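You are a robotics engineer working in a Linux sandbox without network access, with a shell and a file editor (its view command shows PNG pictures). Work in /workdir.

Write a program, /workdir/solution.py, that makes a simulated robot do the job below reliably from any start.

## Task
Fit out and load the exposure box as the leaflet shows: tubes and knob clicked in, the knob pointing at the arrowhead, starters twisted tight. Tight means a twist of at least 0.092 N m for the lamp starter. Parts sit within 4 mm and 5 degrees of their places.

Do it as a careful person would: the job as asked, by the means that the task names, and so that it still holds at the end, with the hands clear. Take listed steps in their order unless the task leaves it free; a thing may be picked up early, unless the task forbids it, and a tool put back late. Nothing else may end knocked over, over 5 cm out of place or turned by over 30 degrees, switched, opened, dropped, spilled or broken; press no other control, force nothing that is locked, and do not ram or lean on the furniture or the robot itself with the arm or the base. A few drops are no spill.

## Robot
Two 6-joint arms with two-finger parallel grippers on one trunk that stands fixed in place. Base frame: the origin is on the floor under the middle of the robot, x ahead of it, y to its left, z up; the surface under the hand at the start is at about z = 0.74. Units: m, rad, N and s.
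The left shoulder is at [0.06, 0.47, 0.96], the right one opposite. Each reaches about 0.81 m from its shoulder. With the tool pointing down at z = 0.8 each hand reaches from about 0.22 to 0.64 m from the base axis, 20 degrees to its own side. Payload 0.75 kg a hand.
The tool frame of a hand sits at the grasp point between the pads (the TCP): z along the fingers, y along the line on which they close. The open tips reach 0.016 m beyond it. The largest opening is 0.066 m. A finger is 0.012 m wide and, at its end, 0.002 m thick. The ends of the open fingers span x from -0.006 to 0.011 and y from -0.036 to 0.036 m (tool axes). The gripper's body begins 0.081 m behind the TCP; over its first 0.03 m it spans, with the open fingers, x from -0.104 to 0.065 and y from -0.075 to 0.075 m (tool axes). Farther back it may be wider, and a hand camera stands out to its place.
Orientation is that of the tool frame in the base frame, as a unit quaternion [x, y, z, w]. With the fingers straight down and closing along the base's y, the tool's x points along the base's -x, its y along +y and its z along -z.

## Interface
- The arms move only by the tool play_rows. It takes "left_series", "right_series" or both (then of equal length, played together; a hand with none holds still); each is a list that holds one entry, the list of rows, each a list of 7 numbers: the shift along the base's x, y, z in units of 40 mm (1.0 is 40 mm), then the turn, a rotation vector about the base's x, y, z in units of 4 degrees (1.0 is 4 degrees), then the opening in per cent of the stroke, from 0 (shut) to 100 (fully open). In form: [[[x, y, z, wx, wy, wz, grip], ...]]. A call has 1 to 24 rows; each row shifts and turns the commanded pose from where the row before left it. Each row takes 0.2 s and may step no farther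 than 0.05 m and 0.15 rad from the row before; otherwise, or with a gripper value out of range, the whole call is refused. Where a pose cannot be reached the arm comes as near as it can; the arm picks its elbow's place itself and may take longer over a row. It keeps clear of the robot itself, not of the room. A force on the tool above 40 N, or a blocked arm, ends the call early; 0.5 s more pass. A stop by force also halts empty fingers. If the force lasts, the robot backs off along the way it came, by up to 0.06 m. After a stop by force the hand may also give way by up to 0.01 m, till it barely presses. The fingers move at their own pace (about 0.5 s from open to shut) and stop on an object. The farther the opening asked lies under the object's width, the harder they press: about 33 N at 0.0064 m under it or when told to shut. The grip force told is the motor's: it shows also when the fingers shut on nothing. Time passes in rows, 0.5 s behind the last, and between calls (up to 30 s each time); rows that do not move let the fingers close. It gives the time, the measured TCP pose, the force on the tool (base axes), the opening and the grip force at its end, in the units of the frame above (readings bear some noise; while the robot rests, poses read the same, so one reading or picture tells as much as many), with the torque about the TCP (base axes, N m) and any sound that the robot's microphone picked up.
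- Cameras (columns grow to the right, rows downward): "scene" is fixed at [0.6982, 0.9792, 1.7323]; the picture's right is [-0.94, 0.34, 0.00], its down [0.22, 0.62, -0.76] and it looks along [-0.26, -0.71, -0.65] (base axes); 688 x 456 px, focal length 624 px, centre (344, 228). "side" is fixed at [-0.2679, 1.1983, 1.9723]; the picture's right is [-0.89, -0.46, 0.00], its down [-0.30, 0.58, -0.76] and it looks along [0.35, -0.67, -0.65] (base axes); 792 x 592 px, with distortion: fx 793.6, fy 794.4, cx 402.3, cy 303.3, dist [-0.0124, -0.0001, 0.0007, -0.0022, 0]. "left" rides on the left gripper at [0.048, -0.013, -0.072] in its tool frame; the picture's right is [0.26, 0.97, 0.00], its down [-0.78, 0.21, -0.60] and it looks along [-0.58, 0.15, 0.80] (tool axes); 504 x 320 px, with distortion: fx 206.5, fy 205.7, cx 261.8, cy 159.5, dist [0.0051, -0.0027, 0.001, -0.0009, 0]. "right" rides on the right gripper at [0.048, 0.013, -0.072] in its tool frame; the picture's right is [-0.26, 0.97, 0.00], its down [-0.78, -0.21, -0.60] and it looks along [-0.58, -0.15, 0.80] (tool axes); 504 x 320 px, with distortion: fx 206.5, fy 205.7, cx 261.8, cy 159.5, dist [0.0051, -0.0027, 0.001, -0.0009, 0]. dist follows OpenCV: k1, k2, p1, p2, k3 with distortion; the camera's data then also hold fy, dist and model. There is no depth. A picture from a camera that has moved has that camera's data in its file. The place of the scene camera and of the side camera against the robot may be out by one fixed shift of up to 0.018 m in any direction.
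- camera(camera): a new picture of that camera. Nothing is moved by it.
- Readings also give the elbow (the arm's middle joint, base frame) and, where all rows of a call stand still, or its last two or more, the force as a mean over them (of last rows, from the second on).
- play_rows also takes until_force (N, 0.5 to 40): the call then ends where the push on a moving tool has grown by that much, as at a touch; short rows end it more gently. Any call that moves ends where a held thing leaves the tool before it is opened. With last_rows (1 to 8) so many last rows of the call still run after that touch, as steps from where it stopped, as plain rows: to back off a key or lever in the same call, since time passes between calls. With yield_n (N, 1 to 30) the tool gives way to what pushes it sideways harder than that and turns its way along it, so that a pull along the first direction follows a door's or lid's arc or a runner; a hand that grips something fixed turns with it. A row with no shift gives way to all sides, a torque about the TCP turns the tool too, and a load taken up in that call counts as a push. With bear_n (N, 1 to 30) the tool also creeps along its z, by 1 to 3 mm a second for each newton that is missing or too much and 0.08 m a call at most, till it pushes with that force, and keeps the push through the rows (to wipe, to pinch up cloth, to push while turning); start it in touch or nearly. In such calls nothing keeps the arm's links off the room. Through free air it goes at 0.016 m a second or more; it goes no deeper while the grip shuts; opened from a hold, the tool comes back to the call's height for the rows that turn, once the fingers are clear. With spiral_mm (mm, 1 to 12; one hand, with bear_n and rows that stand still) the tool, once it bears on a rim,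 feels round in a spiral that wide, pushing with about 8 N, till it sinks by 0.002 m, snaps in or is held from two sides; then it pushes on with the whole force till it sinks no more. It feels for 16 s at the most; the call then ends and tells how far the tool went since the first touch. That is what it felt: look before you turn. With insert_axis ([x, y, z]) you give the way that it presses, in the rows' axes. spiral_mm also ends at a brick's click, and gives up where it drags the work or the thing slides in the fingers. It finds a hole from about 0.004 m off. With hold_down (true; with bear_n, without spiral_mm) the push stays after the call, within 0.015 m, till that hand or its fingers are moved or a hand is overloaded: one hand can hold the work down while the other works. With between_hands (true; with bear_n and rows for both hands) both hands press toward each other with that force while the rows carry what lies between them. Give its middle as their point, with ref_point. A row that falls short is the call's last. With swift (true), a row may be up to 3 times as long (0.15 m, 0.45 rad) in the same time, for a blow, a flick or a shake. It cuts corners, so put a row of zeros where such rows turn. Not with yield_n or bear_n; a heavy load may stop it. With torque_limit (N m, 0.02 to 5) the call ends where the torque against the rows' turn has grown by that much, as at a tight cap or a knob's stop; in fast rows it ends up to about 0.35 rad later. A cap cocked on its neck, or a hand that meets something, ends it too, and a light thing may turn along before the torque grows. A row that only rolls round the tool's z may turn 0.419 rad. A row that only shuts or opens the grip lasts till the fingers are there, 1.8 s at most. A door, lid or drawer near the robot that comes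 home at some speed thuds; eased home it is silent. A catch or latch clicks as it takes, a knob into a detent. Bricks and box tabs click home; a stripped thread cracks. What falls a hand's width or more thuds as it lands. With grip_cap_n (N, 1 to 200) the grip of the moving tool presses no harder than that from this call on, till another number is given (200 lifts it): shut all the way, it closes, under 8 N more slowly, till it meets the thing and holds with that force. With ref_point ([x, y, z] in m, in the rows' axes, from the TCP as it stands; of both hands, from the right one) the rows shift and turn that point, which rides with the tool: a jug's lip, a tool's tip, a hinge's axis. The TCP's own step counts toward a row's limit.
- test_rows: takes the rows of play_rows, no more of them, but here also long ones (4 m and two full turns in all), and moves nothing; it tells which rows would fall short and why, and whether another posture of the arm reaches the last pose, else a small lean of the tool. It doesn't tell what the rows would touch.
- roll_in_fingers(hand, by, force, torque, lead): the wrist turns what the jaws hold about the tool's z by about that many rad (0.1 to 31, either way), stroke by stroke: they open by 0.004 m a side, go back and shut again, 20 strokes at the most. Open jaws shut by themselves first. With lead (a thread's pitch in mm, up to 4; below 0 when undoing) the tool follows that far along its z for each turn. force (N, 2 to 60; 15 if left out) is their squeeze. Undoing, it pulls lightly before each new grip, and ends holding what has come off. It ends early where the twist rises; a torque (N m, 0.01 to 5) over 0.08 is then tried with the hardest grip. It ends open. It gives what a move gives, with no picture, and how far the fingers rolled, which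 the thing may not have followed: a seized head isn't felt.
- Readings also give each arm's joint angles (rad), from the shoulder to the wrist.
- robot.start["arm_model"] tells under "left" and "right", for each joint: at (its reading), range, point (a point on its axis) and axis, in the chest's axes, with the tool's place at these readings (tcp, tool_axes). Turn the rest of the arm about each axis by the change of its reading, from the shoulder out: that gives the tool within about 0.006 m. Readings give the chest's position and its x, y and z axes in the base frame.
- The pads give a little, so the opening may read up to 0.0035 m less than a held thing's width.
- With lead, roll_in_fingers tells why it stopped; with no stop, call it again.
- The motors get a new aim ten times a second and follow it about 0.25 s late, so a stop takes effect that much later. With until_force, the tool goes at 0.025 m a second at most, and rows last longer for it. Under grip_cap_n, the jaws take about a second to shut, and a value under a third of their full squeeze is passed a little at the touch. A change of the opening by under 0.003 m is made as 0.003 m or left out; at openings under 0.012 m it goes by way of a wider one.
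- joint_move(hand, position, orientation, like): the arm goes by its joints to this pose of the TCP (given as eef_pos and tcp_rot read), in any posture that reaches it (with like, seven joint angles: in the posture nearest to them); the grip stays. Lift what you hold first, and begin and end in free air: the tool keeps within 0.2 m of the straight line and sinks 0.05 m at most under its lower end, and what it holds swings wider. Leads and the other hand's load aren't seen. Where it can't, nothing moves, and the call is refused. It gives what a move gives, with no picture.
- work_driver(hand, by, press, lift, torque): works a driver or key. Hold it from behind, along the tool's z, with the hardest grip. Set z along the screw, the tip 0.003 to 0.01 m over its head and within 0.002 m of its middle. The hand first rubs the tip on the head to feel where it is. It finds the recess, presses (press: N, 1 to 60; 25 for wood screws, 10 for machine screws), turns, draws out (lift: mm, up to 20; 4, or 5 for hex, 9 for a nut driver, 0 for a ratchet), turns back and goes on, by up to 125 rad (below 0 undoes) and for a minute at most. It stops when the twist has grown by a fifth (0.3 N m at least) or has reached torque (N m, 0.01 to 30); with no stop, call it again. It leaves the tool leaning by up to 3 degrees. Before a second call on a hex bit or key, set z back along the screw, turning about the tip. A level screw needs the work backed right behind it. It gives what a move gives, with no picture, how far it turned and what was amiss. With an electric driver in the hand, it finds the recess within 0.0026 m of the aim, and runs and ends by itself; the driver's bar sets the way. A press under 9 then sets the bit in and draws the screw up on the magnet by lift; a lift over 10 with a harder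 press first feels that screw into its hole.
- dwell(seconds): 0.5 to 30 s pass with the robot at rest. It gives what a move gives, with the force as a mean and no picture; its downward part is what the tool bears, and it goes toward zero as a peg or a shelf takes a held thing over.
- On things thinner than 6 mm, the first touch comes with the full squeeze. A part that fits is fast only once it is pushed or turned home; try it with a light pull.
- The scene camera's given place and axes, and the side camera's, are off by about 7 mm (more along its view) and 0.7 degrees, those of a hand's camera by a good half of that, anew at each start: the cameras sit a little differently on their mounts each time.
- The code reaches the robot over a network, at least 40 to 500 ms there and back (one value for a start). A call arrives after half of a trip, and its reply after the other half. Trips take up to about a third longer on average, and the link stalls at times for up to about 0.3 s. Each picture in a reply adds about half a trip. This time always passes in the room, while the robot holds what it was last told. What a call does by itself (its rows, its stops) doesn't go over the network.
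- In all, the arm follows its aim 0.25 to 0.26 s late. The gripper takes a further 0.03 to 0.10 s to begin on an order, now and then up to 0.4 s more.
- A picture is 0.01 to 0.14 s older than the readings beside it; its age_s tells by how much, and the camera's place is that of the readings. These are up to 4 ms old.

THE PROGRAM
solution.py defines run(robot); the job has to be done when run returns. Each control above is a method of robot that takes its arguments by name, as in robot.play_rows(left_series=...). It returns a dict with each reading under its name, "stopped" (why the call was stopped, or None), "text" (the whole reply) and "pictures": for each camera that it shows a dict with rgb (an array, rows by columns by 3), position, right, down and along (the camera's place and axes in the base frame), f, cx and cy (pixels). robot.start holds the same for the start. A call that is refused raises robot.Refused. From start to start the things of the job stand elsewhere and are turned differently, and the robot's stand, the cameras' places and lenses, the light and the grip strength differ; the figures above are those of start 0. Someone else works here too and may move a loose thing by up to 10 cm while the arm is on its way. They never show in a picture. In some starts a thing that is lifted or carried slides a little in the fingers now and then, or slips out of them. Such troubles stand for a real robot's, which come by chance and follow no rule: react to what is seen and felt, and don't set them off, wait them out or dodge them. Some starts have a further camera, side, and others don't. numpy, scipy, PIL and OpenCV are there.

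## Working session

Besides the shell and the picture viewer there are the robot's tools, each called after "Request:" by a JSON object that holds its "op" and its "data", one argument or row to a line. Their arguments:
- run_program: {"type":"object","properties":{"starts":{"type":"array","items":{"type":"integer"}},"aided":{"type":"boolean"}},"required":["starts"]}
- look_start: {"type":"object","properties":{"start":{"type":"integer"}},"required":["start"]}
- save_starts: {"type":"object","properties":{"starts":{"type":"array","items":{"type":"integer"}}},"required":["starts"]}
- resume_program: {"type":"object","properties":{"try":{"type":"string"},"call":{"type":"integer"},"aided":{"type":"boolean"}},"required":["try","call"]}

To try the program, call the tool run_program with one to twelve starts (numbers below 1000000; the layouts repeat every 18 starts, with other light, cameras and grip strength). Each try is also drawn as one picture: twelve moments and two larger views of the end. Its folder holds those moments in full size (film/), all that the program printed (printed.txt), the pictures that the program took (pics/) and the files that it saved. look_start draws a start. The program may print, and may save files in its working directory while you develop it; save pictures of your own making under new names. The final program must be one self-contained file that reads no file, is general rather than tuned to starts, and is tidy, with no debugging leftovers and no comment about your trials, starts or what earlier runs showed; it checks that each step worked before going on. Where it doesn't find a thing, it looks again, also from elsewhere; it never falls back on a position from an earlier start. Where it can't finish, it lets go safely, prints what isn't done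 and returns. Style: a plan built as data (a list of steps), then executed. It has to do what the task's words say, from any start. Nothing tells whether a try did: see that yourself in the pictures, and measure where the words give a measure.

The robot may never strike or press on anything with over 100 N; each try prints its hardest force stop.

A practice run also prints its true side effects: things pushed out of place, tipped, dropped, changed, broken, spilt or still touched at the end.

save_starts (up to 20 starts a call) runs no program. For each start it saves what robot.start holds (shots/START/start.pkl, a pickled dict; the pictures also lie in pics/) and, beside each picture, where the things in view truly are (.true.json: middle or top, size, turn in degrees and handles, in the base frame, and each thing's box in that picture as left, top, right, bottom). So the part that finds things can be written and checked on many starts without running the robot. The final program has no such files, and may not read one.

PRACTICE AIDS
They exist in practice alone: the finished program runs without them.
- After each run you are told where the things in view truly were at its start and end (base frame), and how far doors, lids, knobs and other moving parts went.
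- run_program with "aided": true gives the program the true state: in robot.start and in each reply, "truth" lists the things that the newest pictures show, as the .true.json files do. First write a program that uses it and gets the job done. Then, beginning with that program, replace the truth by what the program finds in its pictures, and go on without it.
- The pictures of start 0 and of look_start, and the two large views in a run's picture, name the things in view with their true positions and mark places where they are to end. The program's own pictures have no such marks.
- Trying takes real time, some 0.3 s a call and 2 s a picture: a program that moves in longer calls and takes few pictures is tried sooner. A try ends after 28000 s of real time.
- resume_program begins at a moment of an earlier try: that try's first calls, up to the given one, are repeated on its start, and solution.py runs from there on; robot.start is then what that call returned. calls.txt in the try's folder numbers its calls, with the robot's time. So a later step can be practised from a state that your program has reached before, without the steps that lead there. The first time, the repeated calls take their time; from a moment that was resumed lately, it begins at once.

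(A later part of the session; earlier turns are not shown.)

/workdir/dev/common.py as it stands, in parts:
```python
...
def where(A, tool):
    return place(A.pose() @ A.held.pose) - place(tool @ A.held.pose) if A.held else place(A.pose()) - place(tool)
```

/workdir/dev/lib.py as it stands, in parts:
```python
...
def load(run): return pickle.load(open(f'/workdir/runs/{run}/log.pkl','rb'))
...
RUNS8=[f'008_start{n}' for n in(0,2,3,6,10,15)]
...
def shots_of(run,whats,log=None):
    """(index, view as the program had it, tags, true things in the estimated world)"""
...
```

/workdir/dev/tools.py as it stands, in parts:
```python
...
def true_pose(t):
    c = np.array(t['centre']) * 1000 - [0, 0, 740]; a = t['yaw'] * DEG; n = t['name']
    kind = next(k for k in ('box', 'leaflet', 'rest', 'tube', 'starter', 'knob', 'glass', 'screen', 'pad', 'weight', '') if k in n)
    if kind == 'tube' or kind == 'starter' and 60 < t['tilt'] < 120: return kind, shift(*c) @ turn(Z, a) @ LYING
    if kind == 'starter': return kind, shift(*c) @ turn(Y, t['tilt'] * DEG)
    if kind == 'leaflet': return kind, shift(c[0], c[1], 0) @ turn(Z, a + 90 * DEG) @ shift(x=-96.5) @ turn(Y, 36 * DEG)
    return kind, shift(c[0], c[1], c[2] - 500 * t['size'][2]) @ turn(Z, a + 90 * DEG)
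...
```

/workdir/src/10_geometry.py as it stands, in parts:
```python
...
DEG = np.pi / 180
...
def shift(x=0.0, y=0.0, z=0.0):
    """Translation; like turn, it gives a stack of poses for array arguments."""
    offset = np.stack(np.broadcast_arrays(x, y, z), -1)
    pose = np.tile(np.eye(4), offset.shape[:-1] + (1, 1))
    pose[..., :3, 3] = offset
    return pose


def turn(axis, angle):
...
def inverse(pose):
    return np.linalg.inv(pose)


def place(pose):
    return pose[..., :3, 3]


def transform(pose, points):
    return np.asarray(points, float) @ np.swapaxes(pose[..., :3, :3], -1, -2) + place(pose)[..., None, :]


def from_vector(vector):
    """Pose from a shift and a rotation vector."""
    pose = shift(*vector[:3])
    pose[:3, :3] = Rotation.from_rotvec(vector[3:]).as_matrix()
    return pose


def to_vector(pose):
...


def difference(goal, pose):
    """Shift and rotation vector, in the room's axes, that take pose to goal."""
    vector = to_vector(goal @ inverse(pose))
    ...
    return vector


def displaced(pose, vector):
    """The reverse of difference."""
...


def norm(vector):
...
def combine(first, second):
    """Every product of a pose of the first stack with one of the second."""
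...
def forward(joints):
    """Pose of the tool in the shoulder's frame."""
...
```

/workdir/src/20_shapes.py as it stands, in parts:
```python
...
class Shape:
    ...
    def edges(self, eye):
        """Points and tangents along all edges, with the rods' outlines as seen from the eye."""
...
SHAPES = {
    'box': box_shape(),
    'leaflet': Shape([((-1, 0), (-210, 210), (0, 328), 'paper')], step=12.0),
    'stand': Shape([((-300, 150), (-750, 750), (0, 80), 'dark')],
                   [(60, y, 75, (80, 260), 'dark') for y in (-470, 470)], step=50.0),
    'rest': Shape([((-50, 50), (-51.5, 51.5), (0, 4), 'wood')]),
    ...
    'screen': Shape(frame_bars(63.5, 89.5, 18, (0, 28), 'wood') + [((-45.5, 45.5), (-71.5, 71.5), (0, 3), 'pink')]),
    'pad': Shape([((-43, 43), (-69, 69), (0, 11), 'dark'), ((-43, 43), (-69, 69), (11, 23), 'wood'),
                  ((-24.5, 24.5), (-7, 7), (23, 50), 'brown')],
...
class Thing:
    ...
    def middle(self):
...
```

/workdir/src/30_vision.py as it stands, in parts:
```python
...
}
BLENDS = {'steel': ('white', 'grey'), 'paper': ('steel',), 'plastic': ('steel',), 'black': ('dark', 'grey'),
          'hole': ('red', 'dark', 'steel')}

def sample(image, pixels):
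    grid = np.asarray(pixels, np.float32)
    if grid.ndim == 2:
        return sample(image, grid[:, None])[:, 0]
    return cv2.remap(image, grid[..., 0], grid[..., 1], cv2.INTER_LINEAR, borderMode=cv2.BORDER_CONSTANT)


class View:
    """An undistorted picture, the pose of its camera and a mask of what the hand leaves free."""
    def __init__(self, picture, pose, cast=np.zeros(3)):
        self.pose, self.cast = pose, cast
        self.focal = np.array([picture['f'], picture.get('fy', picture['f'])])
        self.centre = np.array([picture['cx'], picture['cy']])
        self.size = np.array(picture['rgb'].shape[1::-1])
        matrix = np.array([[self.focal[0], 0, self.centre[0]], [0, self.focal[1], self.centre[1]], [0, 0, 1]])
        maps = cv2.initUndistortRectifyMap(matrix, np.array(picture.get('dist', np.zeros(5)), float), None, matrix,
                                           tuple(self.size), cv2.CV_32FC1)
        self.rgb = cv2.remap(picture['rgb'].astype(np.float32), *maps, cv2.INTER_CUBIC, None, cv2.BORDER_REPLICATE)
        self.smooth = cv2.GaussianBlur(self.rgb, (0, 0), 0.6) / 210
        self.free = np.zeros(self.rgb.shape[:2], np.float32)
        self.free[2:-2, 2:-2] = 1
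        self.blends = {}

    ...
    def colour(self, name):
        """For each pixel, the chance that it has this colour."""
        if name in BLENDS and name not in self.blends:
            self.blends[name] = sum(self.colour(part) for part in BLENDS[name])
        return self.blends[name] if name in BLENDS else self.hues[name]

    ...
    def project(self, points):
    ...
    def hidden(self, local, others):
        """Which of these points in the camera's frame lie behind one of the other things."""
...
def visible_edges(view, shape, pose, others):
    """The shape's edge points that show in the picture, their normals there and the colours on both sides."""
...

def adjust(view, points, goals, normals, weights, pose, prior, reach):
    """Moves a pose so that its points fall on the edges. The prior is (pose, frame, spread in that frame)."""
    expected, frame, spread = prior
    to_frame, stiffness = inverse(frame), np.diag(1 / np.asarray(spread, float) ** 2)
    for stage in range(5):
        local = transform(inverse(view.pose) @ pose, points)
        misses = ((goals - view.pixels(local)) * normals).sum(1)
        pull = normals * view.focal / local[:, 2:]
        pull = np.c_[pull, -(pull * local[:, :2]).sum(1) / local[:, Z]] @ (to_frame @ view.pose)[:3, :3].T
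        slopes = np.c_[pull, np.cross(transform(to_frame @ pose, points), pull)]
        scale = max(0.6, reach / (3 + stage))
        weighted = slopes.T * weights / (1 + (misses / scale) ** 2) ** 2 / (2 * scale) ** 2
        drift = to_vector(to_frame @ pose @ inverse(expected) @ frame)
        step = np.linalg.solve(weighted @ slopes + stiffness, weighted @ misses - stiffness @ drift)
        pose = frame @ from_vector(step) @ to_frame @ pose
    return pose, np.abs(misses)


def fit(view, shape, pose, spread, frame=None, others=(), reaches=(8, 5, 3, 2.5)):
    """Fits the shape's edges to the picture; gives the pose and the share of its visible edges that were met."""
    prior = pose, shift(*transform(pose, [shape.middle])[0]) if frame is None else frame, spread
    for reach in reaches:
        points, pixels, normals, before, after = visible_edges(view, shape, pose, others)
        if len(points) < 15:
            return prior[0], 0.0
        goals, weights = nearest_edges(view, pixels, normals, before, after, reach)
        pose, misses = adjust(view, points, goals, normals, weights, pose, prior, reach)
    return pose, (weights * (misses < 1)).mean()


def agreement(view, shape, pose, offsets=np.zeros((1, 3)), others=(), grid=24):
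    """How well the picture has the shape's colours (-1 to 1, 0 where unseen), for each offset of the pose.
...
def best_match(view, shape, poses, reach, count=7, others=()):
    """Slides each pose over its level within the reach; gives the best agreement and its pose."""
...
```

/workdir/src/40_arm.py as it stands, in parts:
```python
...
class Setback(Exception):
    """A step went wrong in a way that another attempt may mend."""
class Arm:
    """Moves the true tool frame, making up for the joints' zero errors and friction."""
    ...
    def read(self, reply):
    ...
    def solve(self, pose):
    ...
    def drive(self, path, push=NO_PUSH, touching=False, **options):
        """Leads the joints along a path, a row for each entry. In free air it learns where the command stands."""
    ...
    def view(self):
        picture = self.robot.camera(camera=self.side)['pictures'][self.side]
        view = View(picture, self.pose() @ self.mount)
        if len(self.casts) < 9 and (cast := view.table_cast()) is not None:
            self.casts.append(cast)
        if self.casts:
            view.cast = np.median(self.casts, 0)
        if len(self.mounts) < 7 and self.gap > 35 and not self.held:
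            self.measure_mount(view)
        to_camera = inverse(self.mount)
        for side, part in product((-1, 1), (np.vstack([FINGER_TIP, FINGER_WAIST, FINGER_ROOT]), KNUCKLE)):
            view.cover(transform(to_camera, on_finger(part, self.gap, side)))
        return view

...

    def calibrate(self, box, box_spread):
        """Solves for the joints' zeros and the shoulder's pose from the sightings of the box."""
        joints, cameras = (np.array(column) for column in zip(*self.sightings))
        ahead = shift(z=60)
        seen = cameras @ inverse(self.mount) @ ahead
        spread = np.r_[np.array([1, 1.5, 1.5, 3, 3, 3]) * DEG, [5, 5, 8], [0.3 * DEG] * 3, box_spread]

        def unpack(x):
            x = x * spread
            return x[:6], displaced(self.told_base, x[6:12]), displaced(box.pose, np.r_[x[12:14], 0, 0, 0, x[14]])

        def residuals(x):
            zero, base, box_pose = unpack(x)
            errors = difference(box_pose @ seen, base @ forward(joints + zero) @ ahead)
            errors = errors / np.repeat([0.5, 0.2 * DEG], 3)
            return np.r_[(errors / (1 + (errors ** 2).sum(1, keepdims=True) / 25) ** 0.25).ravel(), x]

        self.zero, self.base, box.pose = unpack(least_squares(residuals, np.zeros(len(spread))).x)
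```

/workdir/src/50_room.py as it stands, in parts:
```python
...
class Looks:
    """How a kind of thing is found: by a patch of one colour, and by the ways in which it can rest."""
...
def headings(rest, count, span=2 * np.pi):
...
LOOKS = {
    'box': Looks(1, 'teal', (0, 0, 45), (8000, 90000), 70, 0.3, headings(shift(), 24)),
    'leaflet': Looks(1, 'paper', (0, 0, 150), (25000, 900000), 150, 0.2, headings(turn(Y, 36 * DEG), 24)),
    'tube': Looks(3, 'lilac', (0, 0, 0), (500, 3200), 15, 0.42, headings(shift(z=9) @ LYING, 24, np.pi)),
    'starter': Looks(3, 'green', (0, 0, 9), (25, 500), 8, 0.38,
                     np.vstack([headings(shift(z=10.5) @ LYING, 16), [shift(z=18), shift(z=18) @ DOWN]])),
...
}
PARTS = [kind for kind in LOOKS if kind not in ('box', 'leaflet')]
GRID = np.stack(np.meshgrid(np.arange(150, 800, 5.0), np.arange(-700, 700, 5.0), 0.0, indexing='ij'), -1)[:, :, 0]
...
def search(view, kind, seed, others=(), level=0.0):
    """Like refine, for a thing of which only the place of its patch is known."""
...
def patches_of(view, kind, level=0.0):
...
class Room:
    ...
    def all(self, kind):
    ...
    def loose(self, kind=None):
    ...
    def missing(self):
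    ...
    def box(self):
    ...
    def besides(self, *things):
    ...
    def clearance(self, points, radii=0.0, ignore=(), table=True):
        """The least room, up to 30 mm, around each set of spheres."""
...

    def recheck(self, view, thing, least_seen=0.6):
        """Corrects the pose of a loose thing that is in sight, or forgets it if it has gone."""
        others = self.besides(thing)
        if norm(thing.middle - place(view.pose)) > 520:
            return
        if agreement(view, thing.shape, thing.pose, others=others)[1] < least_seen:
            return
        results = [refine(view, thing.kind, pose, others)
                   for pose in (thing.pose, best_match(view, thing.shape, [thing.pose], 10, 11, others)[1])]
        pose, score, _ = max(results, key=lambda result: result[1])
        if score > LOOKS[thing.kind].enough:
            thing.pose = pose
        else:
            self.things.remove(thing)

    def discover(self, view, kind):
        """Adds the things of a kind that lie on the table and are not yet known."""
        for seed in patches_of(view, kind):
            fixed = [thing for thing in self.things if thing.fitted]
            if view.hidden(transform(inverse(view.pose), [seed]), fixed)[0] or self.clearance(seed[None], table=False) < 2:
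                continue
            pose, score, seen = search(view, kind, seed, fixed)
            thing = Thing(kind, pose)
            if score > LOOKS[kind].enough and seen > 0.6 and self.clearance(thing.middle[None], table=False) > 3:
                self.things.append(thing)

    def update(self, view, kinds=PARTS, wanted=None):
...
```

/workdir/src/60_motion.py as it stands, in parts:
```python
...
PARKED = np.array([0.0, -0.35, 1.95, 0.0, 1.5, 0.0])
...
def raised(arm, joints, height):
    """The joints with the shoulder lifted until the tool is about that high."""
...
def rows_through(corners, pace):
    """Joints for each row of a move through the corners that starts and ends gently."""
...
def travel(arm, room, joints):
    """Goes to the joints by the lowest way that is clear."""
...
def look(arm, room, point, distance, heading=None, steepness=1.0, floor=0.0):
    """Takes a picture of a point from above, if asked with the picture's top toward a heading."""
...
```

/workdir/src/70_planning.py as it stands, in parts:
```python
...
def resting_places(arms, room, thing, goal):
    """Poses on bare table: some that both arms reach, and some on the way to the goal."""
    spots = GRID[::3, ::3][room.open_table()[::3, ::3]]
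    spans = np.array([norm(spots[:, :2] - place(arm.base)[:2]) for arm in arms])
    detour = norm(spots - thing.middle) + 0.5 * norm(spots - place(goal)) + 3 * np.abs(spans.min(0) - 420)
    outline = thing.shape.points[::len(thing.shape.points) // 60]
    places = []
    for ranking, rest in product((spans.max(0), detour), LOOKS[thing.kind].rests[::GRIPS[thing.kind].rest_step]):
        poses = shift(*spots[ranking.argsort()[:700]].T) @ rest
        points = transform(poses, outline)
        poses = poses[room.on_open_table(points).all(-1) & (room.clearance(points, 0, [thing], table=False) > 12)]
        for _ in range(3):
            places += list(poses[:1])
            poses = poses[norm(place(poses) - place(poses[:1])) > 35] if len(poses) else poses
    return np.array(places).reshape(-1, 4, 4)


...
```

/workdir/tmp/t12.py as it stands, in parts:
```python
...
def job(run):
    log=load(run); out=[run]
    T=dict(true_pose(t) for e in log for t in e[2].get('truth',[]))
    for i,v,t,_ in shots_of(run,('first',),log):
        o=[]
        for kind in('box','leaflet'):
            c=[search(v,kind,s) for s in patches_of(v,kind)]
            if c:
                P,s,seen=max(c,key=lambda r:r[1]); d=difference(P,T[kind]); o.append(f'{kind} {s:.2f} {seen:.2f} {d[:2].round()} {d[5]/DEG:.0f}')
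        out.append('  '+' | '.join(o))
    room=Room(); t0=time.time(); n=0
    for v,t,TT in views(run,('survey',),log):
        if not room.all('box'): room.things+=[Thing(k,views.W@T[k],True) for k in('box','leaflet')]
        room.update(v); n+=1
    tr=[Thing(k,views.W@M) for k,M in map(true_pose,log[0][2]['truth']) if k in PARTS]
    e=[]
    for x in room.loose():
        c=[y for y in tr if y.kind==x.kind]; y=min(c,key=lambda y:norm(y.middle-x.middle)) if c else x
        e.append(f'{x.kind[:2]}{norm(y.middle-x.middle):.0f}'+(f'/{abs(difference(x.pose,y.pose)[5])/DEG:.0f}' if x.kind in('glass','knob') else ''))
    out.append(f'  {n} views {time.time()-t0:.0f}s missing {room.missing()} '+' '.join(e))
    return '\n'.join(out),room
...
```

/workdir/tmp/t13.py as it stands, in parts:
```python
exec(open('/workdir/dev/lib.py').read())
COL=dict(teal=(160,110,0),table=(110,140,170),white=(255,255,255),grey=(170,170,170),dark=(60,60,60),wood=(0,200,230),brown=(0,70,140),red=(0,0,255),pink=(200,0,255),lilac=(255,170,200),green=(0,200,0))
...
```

View /workdir/tmp/a.png

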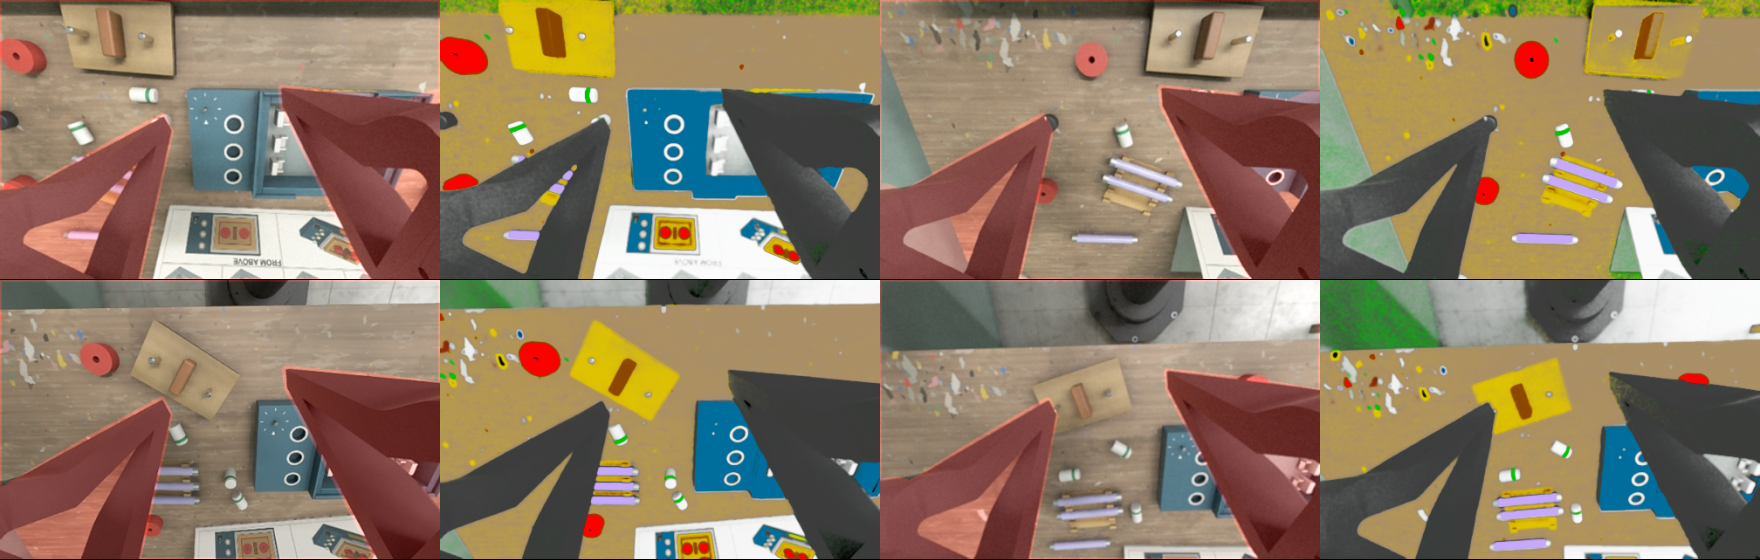

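```bash
cd /workdir; python - <<'E'
s=open('/workdir/src/30_vision.py').read()
a=s.index("BLENDS = "); b=s.index("def sample")
s=s[:a]+"""BLENDS = {'steel': {'white': 1, 'grey': 1}, 'paper': {'steel': 1}, 'plastic': {'steel': 1},
          'black': {'dark': 1, 'grey': 1}, 'hole': {'red': 1, 'dark': 1, 'steel': 1}, 'ply': {'wood': 1, 'table': 0.5}}


"""+s[b:]
s=s.replace("sum(self.colour(part) for part in BLENDS[name])","sum(share * self.colour(part) for part, share in BLENDS[name].items())")
a=s.index("def adjust("); b=s.index("def fit(")
s=s[:a]+'''def edge_slopes(view, points, normals, frame):
    """How many pixels each edge point moves along its normal as its thing shifts and turns in the frame."""
    local, to_frame = transform(inverse(view.pose), points), inverse(frame)
    pull = normals * view.focal / local[:, 2:]
    pull = np.c_[pull, -(pull * local[:, :2]).sum(1) / local[:, Z]] @ (to_frame @ view.pose)[:3, :3].T
    return np.c_[pull, np.cross(transform(to_frame, points), pull)]


def adjust(view, points, goals, normals, weights, pose, prior, reach):
    """Moves a pose so that its points fall on the edges. The prior is (pose, frame, spread in that frame)."""
    expected, frame, spread = prior
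    to_frame, stiffness = inverse(frame), np.diag(1 / np.asarray(spread, float) ** 2)
    for stage in range(5):
        placed = transform(pose, points)
        misses, slopes = ((goals - view.project(placed)) * normals).sum(1), edge_slopes(view, placed, normals, frame)
        scale = max(0.6, reach / (3 + stage))
        weighted = slopes.T * weights / (1 + (misses / scale) ** 2) ** 2 / (2 * scale) ** 2
        drift = to_vector(to_frame @ pose @ inverse(expected) @ frame)
        step = np.linalg.solve(weighted @ slopes + stiffness, weighted @ misses - stiffness @ drift)
        pose = frame @ from_vector(step) @ to_frame @ pose
    return pose, np.abs(misses)


'''+s[b:]
open('/workdir/src/30_vision.py','w').write(s)
s=open('/workdir/src/20_shapes.py').read()
s=s.replace("(11, 23), 'wood')","(11, 23), 'ply')")
open('/workdir/src/20_shapes.py','w').write(s)
s=open('/workdir/src/40_arm.py').read()
s=s[:s.index("    def calibrate(")].rstrip()+"\n"
s=s.replace("""        view = View(picture, self.pose() @ self.mount)
        if len(self.casts)""","""        view = View(picture, self.pose() @ self.mount)
        view.joints = self.joints
        if len(self.casts)""")
open('/workdir/src/40_arm.py','w').write(s)
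s=open('/workdir/src/30_vision.py').read()
s=s.replace("self.pose, self.cast = pose, cast","self.pose, self.cast, self.joints = pose, cast, None")
open('/workdir/src/30_vision.py','w').write(s)
s=open('/workdir/src/50_room.py').read()
s=s.replace("""    'leaflet': Looks(1, 'paper', (0, 0, 150), (25000, 900000), 150, 0.2, headings(turn(Y, 36 * DEG), 24)),
""","").replace("if kind not in ('box', 'leaflet')]","if kind != 'box']")
s=s.replace("""            if view.hidden(transform(inverse(view.pose), [seed]), fixed)[0] or self.clearance(seed[None], table=False) < 2:
                continue
""","""            if view.hidden(transform(inverse(view.pose), [seed]), fixed)[0] or self.taken(seed, 2):
                continue
""").replace("self.clearance(thing.middle[None], table=False) > 3:","not self.taken(thing.middle, 7):")
s=s.replace("""    def recheck(""","""    def taken(self, point, margin):
        \"\"\"Whether the point lies within the outer measures of a known thing.\"\"\"
        return any((np.abs(transform(inverse(thing.pose), [point]) - thing.shape.middle)
                    < np.ptp(thing.shape.corners, axis=0) / 2 + margin).all() for thing in self.things)

    def recheck(""")
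open('/workdir/src/50_room.py','w').write(s)
E
cat > src/65_survey.py <<'E'
# ---------------------------------------------------------------------------------------------------------------
# Finding the things, and the arms' own errors
# ---------------------------------------------------------------------------------------------------------------

AHEAD = shift(z=60)
ARM_SPREAD = np.r_[np.array([1, 1.5, 1.5, 3, 3, 3]) * DEG, [5, 5, 8], [0.3 * DEG] * 3]
# Looks as (x, y, distance, heading in degrees): at the table for the left arm, at the box in its own frame.
FIRST_LOOKS = [(430, 0, 430, 0), (430, 0, 430, 180), (600, 0, 430, 180), (600, 150, 430, 180), (430, 250, 430, 90),
               (430, -250, 430, 270), (650, -150, 430, 0), (300, 0, 430, 180)]
BOX_LOOKS = [(0, -20, 280, 180), (0, -90, 190, 250), (0, 60, 200, 180), (-20, -90, 160, 130), (0, 40, 170, 90),
             (0, -60, 200, 20), (20, 40, 170, -40), (0, -90, 170, -90)]
TABLE_LOOKS = [(600, 170, 300, 180), (620, 420, 300, 180), (450, 420, 300, 180), (430, 260, 330, 270),
               (280, 420, 300, 180), (260, 260, 330, 250), (250, 60, 300, 180)]


def calibrate(arms, box):
    """Solves for the joints' zeros, the shoulders' poses and the box's place from all sightings of the box."""
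    tables = [[np.array(column) for column in zip(*arm.sightings)] for arm in arms]
    spread = np.r_[np.tile(ARM_SPREAD, len(arms)), 100, 100, 0.5]

    def unpack(x):
        x = x * spread
        return ([(part[:6], displaced(arm.told_base, part[6:])) for arm, part in zip(arms, x[:-3].reshape(-1, 12))],
                displaced(box.pose, np.r_[x[-3:-1], 0, 0, 0, x[-1]]))

    def residuals(x):
        (errors, box_pose), parts = unpack(x), [x]
        for arm, (zero, base), (joints, cameras, weights) in (row for row in zip(arms, errors, tables) if row[2]):
            misses = to_vector(inverse(base @ forward(joints + zero) @ AHEAD) @ box_pose @ cameras
                               @ inverse(arm.mount) @ AHEAD)
            misses = (weights @ misses[..., None])[..., 0]
            parts.append((misses / (1 + (misses ** 2).sum(1, keepdims=True) / 25) ** 0.25).ravel())
        return np.concatenate(parts)

    errors, box.pose = unpack(least_squares(residuals, np.zeros(len(spread))).x)
    for arm, (zero, base) in zip(arms, errors):
        arm.zero, arm.base = zero, base


def sight_box(arms, arm, room, view):
    """Fits the box to a picture, if enough of it shows, and learns from that."""
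    shape, pose = room.box.shape, room.box.pose
    view.pose = arm.pose(view.joints) @ arm.mount
    if agreement(view, shape, pose)[1] < (0.25 if arm.sightings else 0.5):
        return
    if len(arm.sightings) < 3:
        poses = [displaced(pose, [0, 0, 0, 0, 0, angle * DEG]) for angle in np.linspace(-9, 9, 7)]
        pose = best_match(view, shape, poses, 20 if arm.sightings else 45, 15)[1]
    pose, share = fit(view, shape, pose, (10, 10, 15, 0.08, 0.08, 0.08), reaches=(14, 10, 6, 4, 3, 2.5))
    if share > 0.33:
        points, _, normals, _, _ = visible_edges(view, shape, pose, ())
        slopes = edge_slopes(view, transform(pose, points), normals, view.pose @ inverse(arm.mount) @ AHEAD)
        doubt = inverse(slopes.T @ slopes / 12 + 1e-4 * np.eye(6)) + np.diag(np.repeat([0.4, 0.15 * DEG], 3) ** 2)
        arm.sightings.append((view.joints, inverse(pose) @ view.pose, np.linalg.cholesky(inverse(doubt)).T))
        calibrate(arms, room.box)


def find_box(view):
    found = [search(view, 'box', seed) for seed in patches_of(view, 'box')]
    return next((pose for pose, score, seen in found if score > LOOKS['box'].enough and seen > 0.6), None)


def find_leaflet(views, box):
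    """The leaflet leans back behind the box; its foot and sides are sought as borders between paper and table."""
    inner = np.array([(0, y, 12) for y in range(-195, 196, 15)]
                     + [(0, y, z) for y in (-198, 198) for z in range(20, 130, 12)], float)
    outer = inner + np.where(inner[:, 2:] == 12, (10, 0, -22), np.sign(inner) * (0, 24, 0))
    best, spans = (0.0, box.pose @ shift(x=280)), np.array([200, 240, 0.6])
    for count in 25, 9, 9:
        x, y, angle = (np.linspace(-span, span, count) for span in spans)
        poses = combine(best[1] @ shift(*np.meshgrid(x, y)), turn(Z, angle[::1 + count // 20]))
        inside, outside = (transform(poses @ turn(Y, 36 * DEG), points) for points in (inner, outer))
        score = sum((sample(view.colour('paper') * view.free, view.project(inside))
                     * sample(view.colour('table') * view.free, view.project(outside))).mean(1) for view in views)
        best, spans = (score.max(), poses[score.argmax()]), spans * 3 / count
    return best[1] @ turn(Y, 36 * DEG) if best[0] > 0.6 else None


def survey(arms, room):
    """Finds the box and the leaflet from high up, then lets each arm look at the box and over its side."""
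    first, views = arms[-1], []
    for arm in arms:
        arm.drive(rows_through([arm.joints, raised(arm, arm.joints, 300), raised(arm, PARKED, 300)], 38))
    for x, y, distance, heading in FIRST_LOOKS:
        if view := look(first, room, (x, y, 0), distance, heading * DEG, floor=285):
            views.append((first, view))
            if not room.all('box') and (pose := find_box(view)) is not None:
                room.things.append(Thing('box', pose, True))
            if room.all('box'):
                sight_box(arms, first, room, view)
        if len(first.sightings) >= 2 and len(views) >= 3:
            if (pose := find_leaflet(reposed(views), room.box)) is not None:
                room.things.append(Thing('leaflet', pose, True))
                break
    if not first.sightings:
        raise Setback('the box was not found')
    for arm in arms[::-1]:
        for x, y, distance, heading in BOX_LOOKS:
            point, floor = transform(room.box.pose, [(x, y, 30)])[0], 90 if arm.sightings else 170
            if view := look(arm, room, point, distance, -heading * DEG * arm.outward, 0.4, floor):
                views.append((arm, view))
                sight_box(arms, arm, room, view)
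        for x, y, distance, heading in TABLE_LOOKS:
            if view := look(arm, room, (x, y * arm.outward, 0), distance, heading * DEG * arm.outward, floor=120):
                views.append((arm, view))
                sight_box(arms, arm, room, view)
        travel(arm, room, PARKED)
    if (pose := find_leaflet(reposed(views), room.box)) is not None:
        room.things = room.besides(*room.all('leaflet')) + [Thing('leaflet', pose, True)]
    for view in reposed(views)[::-1]:
        room.update(view)


def reposed(views):
    """The pictures, with their cameras' poses by what is now known of the arms."""
    for arm, view in views:
        view.pose = arm.pose(view.joints) @ arm.mount
    return [view for _, view in views]
E
cat > tmp/t14.py <<'E'
exec(open('/workdir/dev/lib.py').read())
from multiprocessing import Pool
def job(run):
    log=load(run); out=[run]; t0=time.time()
    T=dict(true_pose(t) for e in log for t in e[2].get('truth',[]))
    class R: start=log[0][2]
    arms=[Arm(R,'left'),Arm(R,'right')]; A={a.side:a for a in arms}; room=Room(); V=[]; test=[]
    for i,v,t,_ in shots_of(run,('first','box','survey','pad','knob','starter','tube'),log):
        a=A[t['side']]; a.mount=t['mount']; v.joints=t['joints']; v.pose=a.pose(v.joints)@a.mount
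        if t['what'] in('first','box','survey'):
            V.append((a,v))
            if not room.all('box'): room.things.append(Thing('box',find_box(v),True))
            sight_box(arms,a,room,v)
            if len(V)==3:
                P=find_leaflet(reposed(V),room.box); d=difference(P,room.box.pose@inverse(T['box'])@T['leaflet']) if P is not None else np.full(6,np.nan); out.append(f'  leaflet {d[:2]} {d[5]/DEG:.1f}')
        if t['what'] not in('first','box'): test.append((a,v,log[i][2]['truth']))
    W=room.box.pose@inverse(T['box'])
    P=find_leaflet(reposed(V),room.box); d=difference(P,W@T['leaflet']); out[-1]+=f' final {d[:2]} {d[5]/DEG:.1f} sightings {[len(a.sightings) for a in arms]} {time.time()-t0:.0f}s'
    E={'left':[],'right':[]}
    for a,v,tr in test:
        v.pose=a.pose(v.joints)@a.mount
        for k,M in map(true_pose,tr):
            if k in('weight','pad','screen','knob') and norm(place(W@M)-place(v.pose))<380:
                M=W@M
                if agreement(v,SHAPES[k],M)[1]<.95: continue
                P=best_match(v,SHAPES[k],[M],14,15)[1]; P,s=fit(v,SHAPES[k],P,(8,8,6 if k in('pad','screen') else .01,.01,.01,.1)); E[a.side].append(difference(P,M)[:3])
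    for s in E: out.append(f'  {s} rms {np.sqrt(np.mean(np.square(E[s]),0))} max {np.abs(E[s]).max(0)} n={len(E[s])}' if E[s] else '')
    room.things.append(Thing('leaflet',W@T['leaflet'],True)); t0=time.time()
    for v in reposed(V)[::-1]: room.update(v)
    tr=[Thing(k,W@M) for k,M in map(true_pose,log[0][2]['truth']) if k in PARTS]; e=[]
    for x in room.loose():
        c=[y for y in tr if y.kind==x.kind]; y=min(c,key=lambda y:norm(y.middle-x.middle)) if c else x
        e.append(f'{x.kind[:2]}{norm(y.middle-x.middle):.0f}'+(f'/{abs(difference(x.pose,y.pose)[5])/DEG:.0f}' if x.kind in('glass','knob') else ''))
    out.append(f'  {time.time()-t0:.0f}s missing {room.missing()} '+' '.join(e))
    return '\n'.join(out)
print(*Pool(2).map(job,RUNS8),sep='\n')
E
sed -i 's/LOOKS\[thing.kind\].rests\[::GRIPS\[thing.kind\].rest_step\]/LOOKS[thing.kind].rests[::GRIPS[thing.kind].rest_step]/' src/70_planning.py
timeout 570 python tmp/t14.py
```

```text
008_start0
  leaflet [-4.84  5.71] 0.3 final [-4.95 -3.91] 0.3 sightings [9, 13] 9s

  right rms [1.43 3.19 0.21] max [3.93 7.67 0.46] n=8
  18s missing [] gl2/2 sc1 tu5 tu4 st1 st2 st2 kn8/2 we2 tu7 we3 pa1
008_start2
  leaflet [-0.44  8.21] -0.1 final [-4.39 -1.21] 0.3 sightings [10, 11] 9s

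  right rms [1.53 2.01 0.43] max [2.32 4.06 1.15] n=7
  16s missing [] gl7/1 st6 pa8 tu11 st11 st10 kn16/2 we12 we19 tu11 tu13 sc9
008_start3
  leaflet [-3.5   7.79] -1.0 final [-2.93  2.36] 0.7 sightings [9, 13] 9s
  left rms [1.36 1.54 1.82] max [1.73 2.06 2.23] n=2
  right rms [1.78 1.59 0.25] max [3.72 2.84 0.78] n=10
  18s missing [] gl7/0 sc4 st2 st5 pa2 st3 tu19 tu3 tu3 kn8/1 we6 we5
008_start6
  leaflet [-4.57  6.6 ] 0.6 final [-2.64  4.15] 0.2 sightings [10, 12] 9s
  left rms [0.43 0.86 0.  ] max [0.43 0.86 0.  ] n=1
  right rms [1.3  2.75 0.09] max [2.82 5.48 0.22] n=8
  16s missing [] gl4/0 st2 st2 we3 tu2 st2 kn2/1 tu3 tu3 we2 pa2 sc4
008_start10
  leaflet [-0.09  4.92] 1.6 final [-2.6  -0.27] 1.6 sightings [10, 13] 9s
  left rms [0.94 1.27 0.  ] max [0.94 1.27 0.  ] n=1
  right rms [0.98 4.25 0.  ] max [1.44 5.45 0.  ] n=7
  15s missing ['starter'] gl11/0 sc7 we1 tu2 st5 kn5/2 st3 pa3 we6 tu3 tu2
008_start15
  leaflet [-3.37  1.75] 1.3 final [-1.62 -0.88] 1.3 sightings [11, 11] 9s
  left rms [0.54 1.05 1.34] max [0.54 1.05 1.34] n=1
  right rms [1.81 2.23 0.39] max [4.64 5.2  1.03] n=13
  21s missing [] gl14/178 st4 pa4 st3 st8 kn12/1 we10 tu10 tu21 tu12 we8 sc11
```

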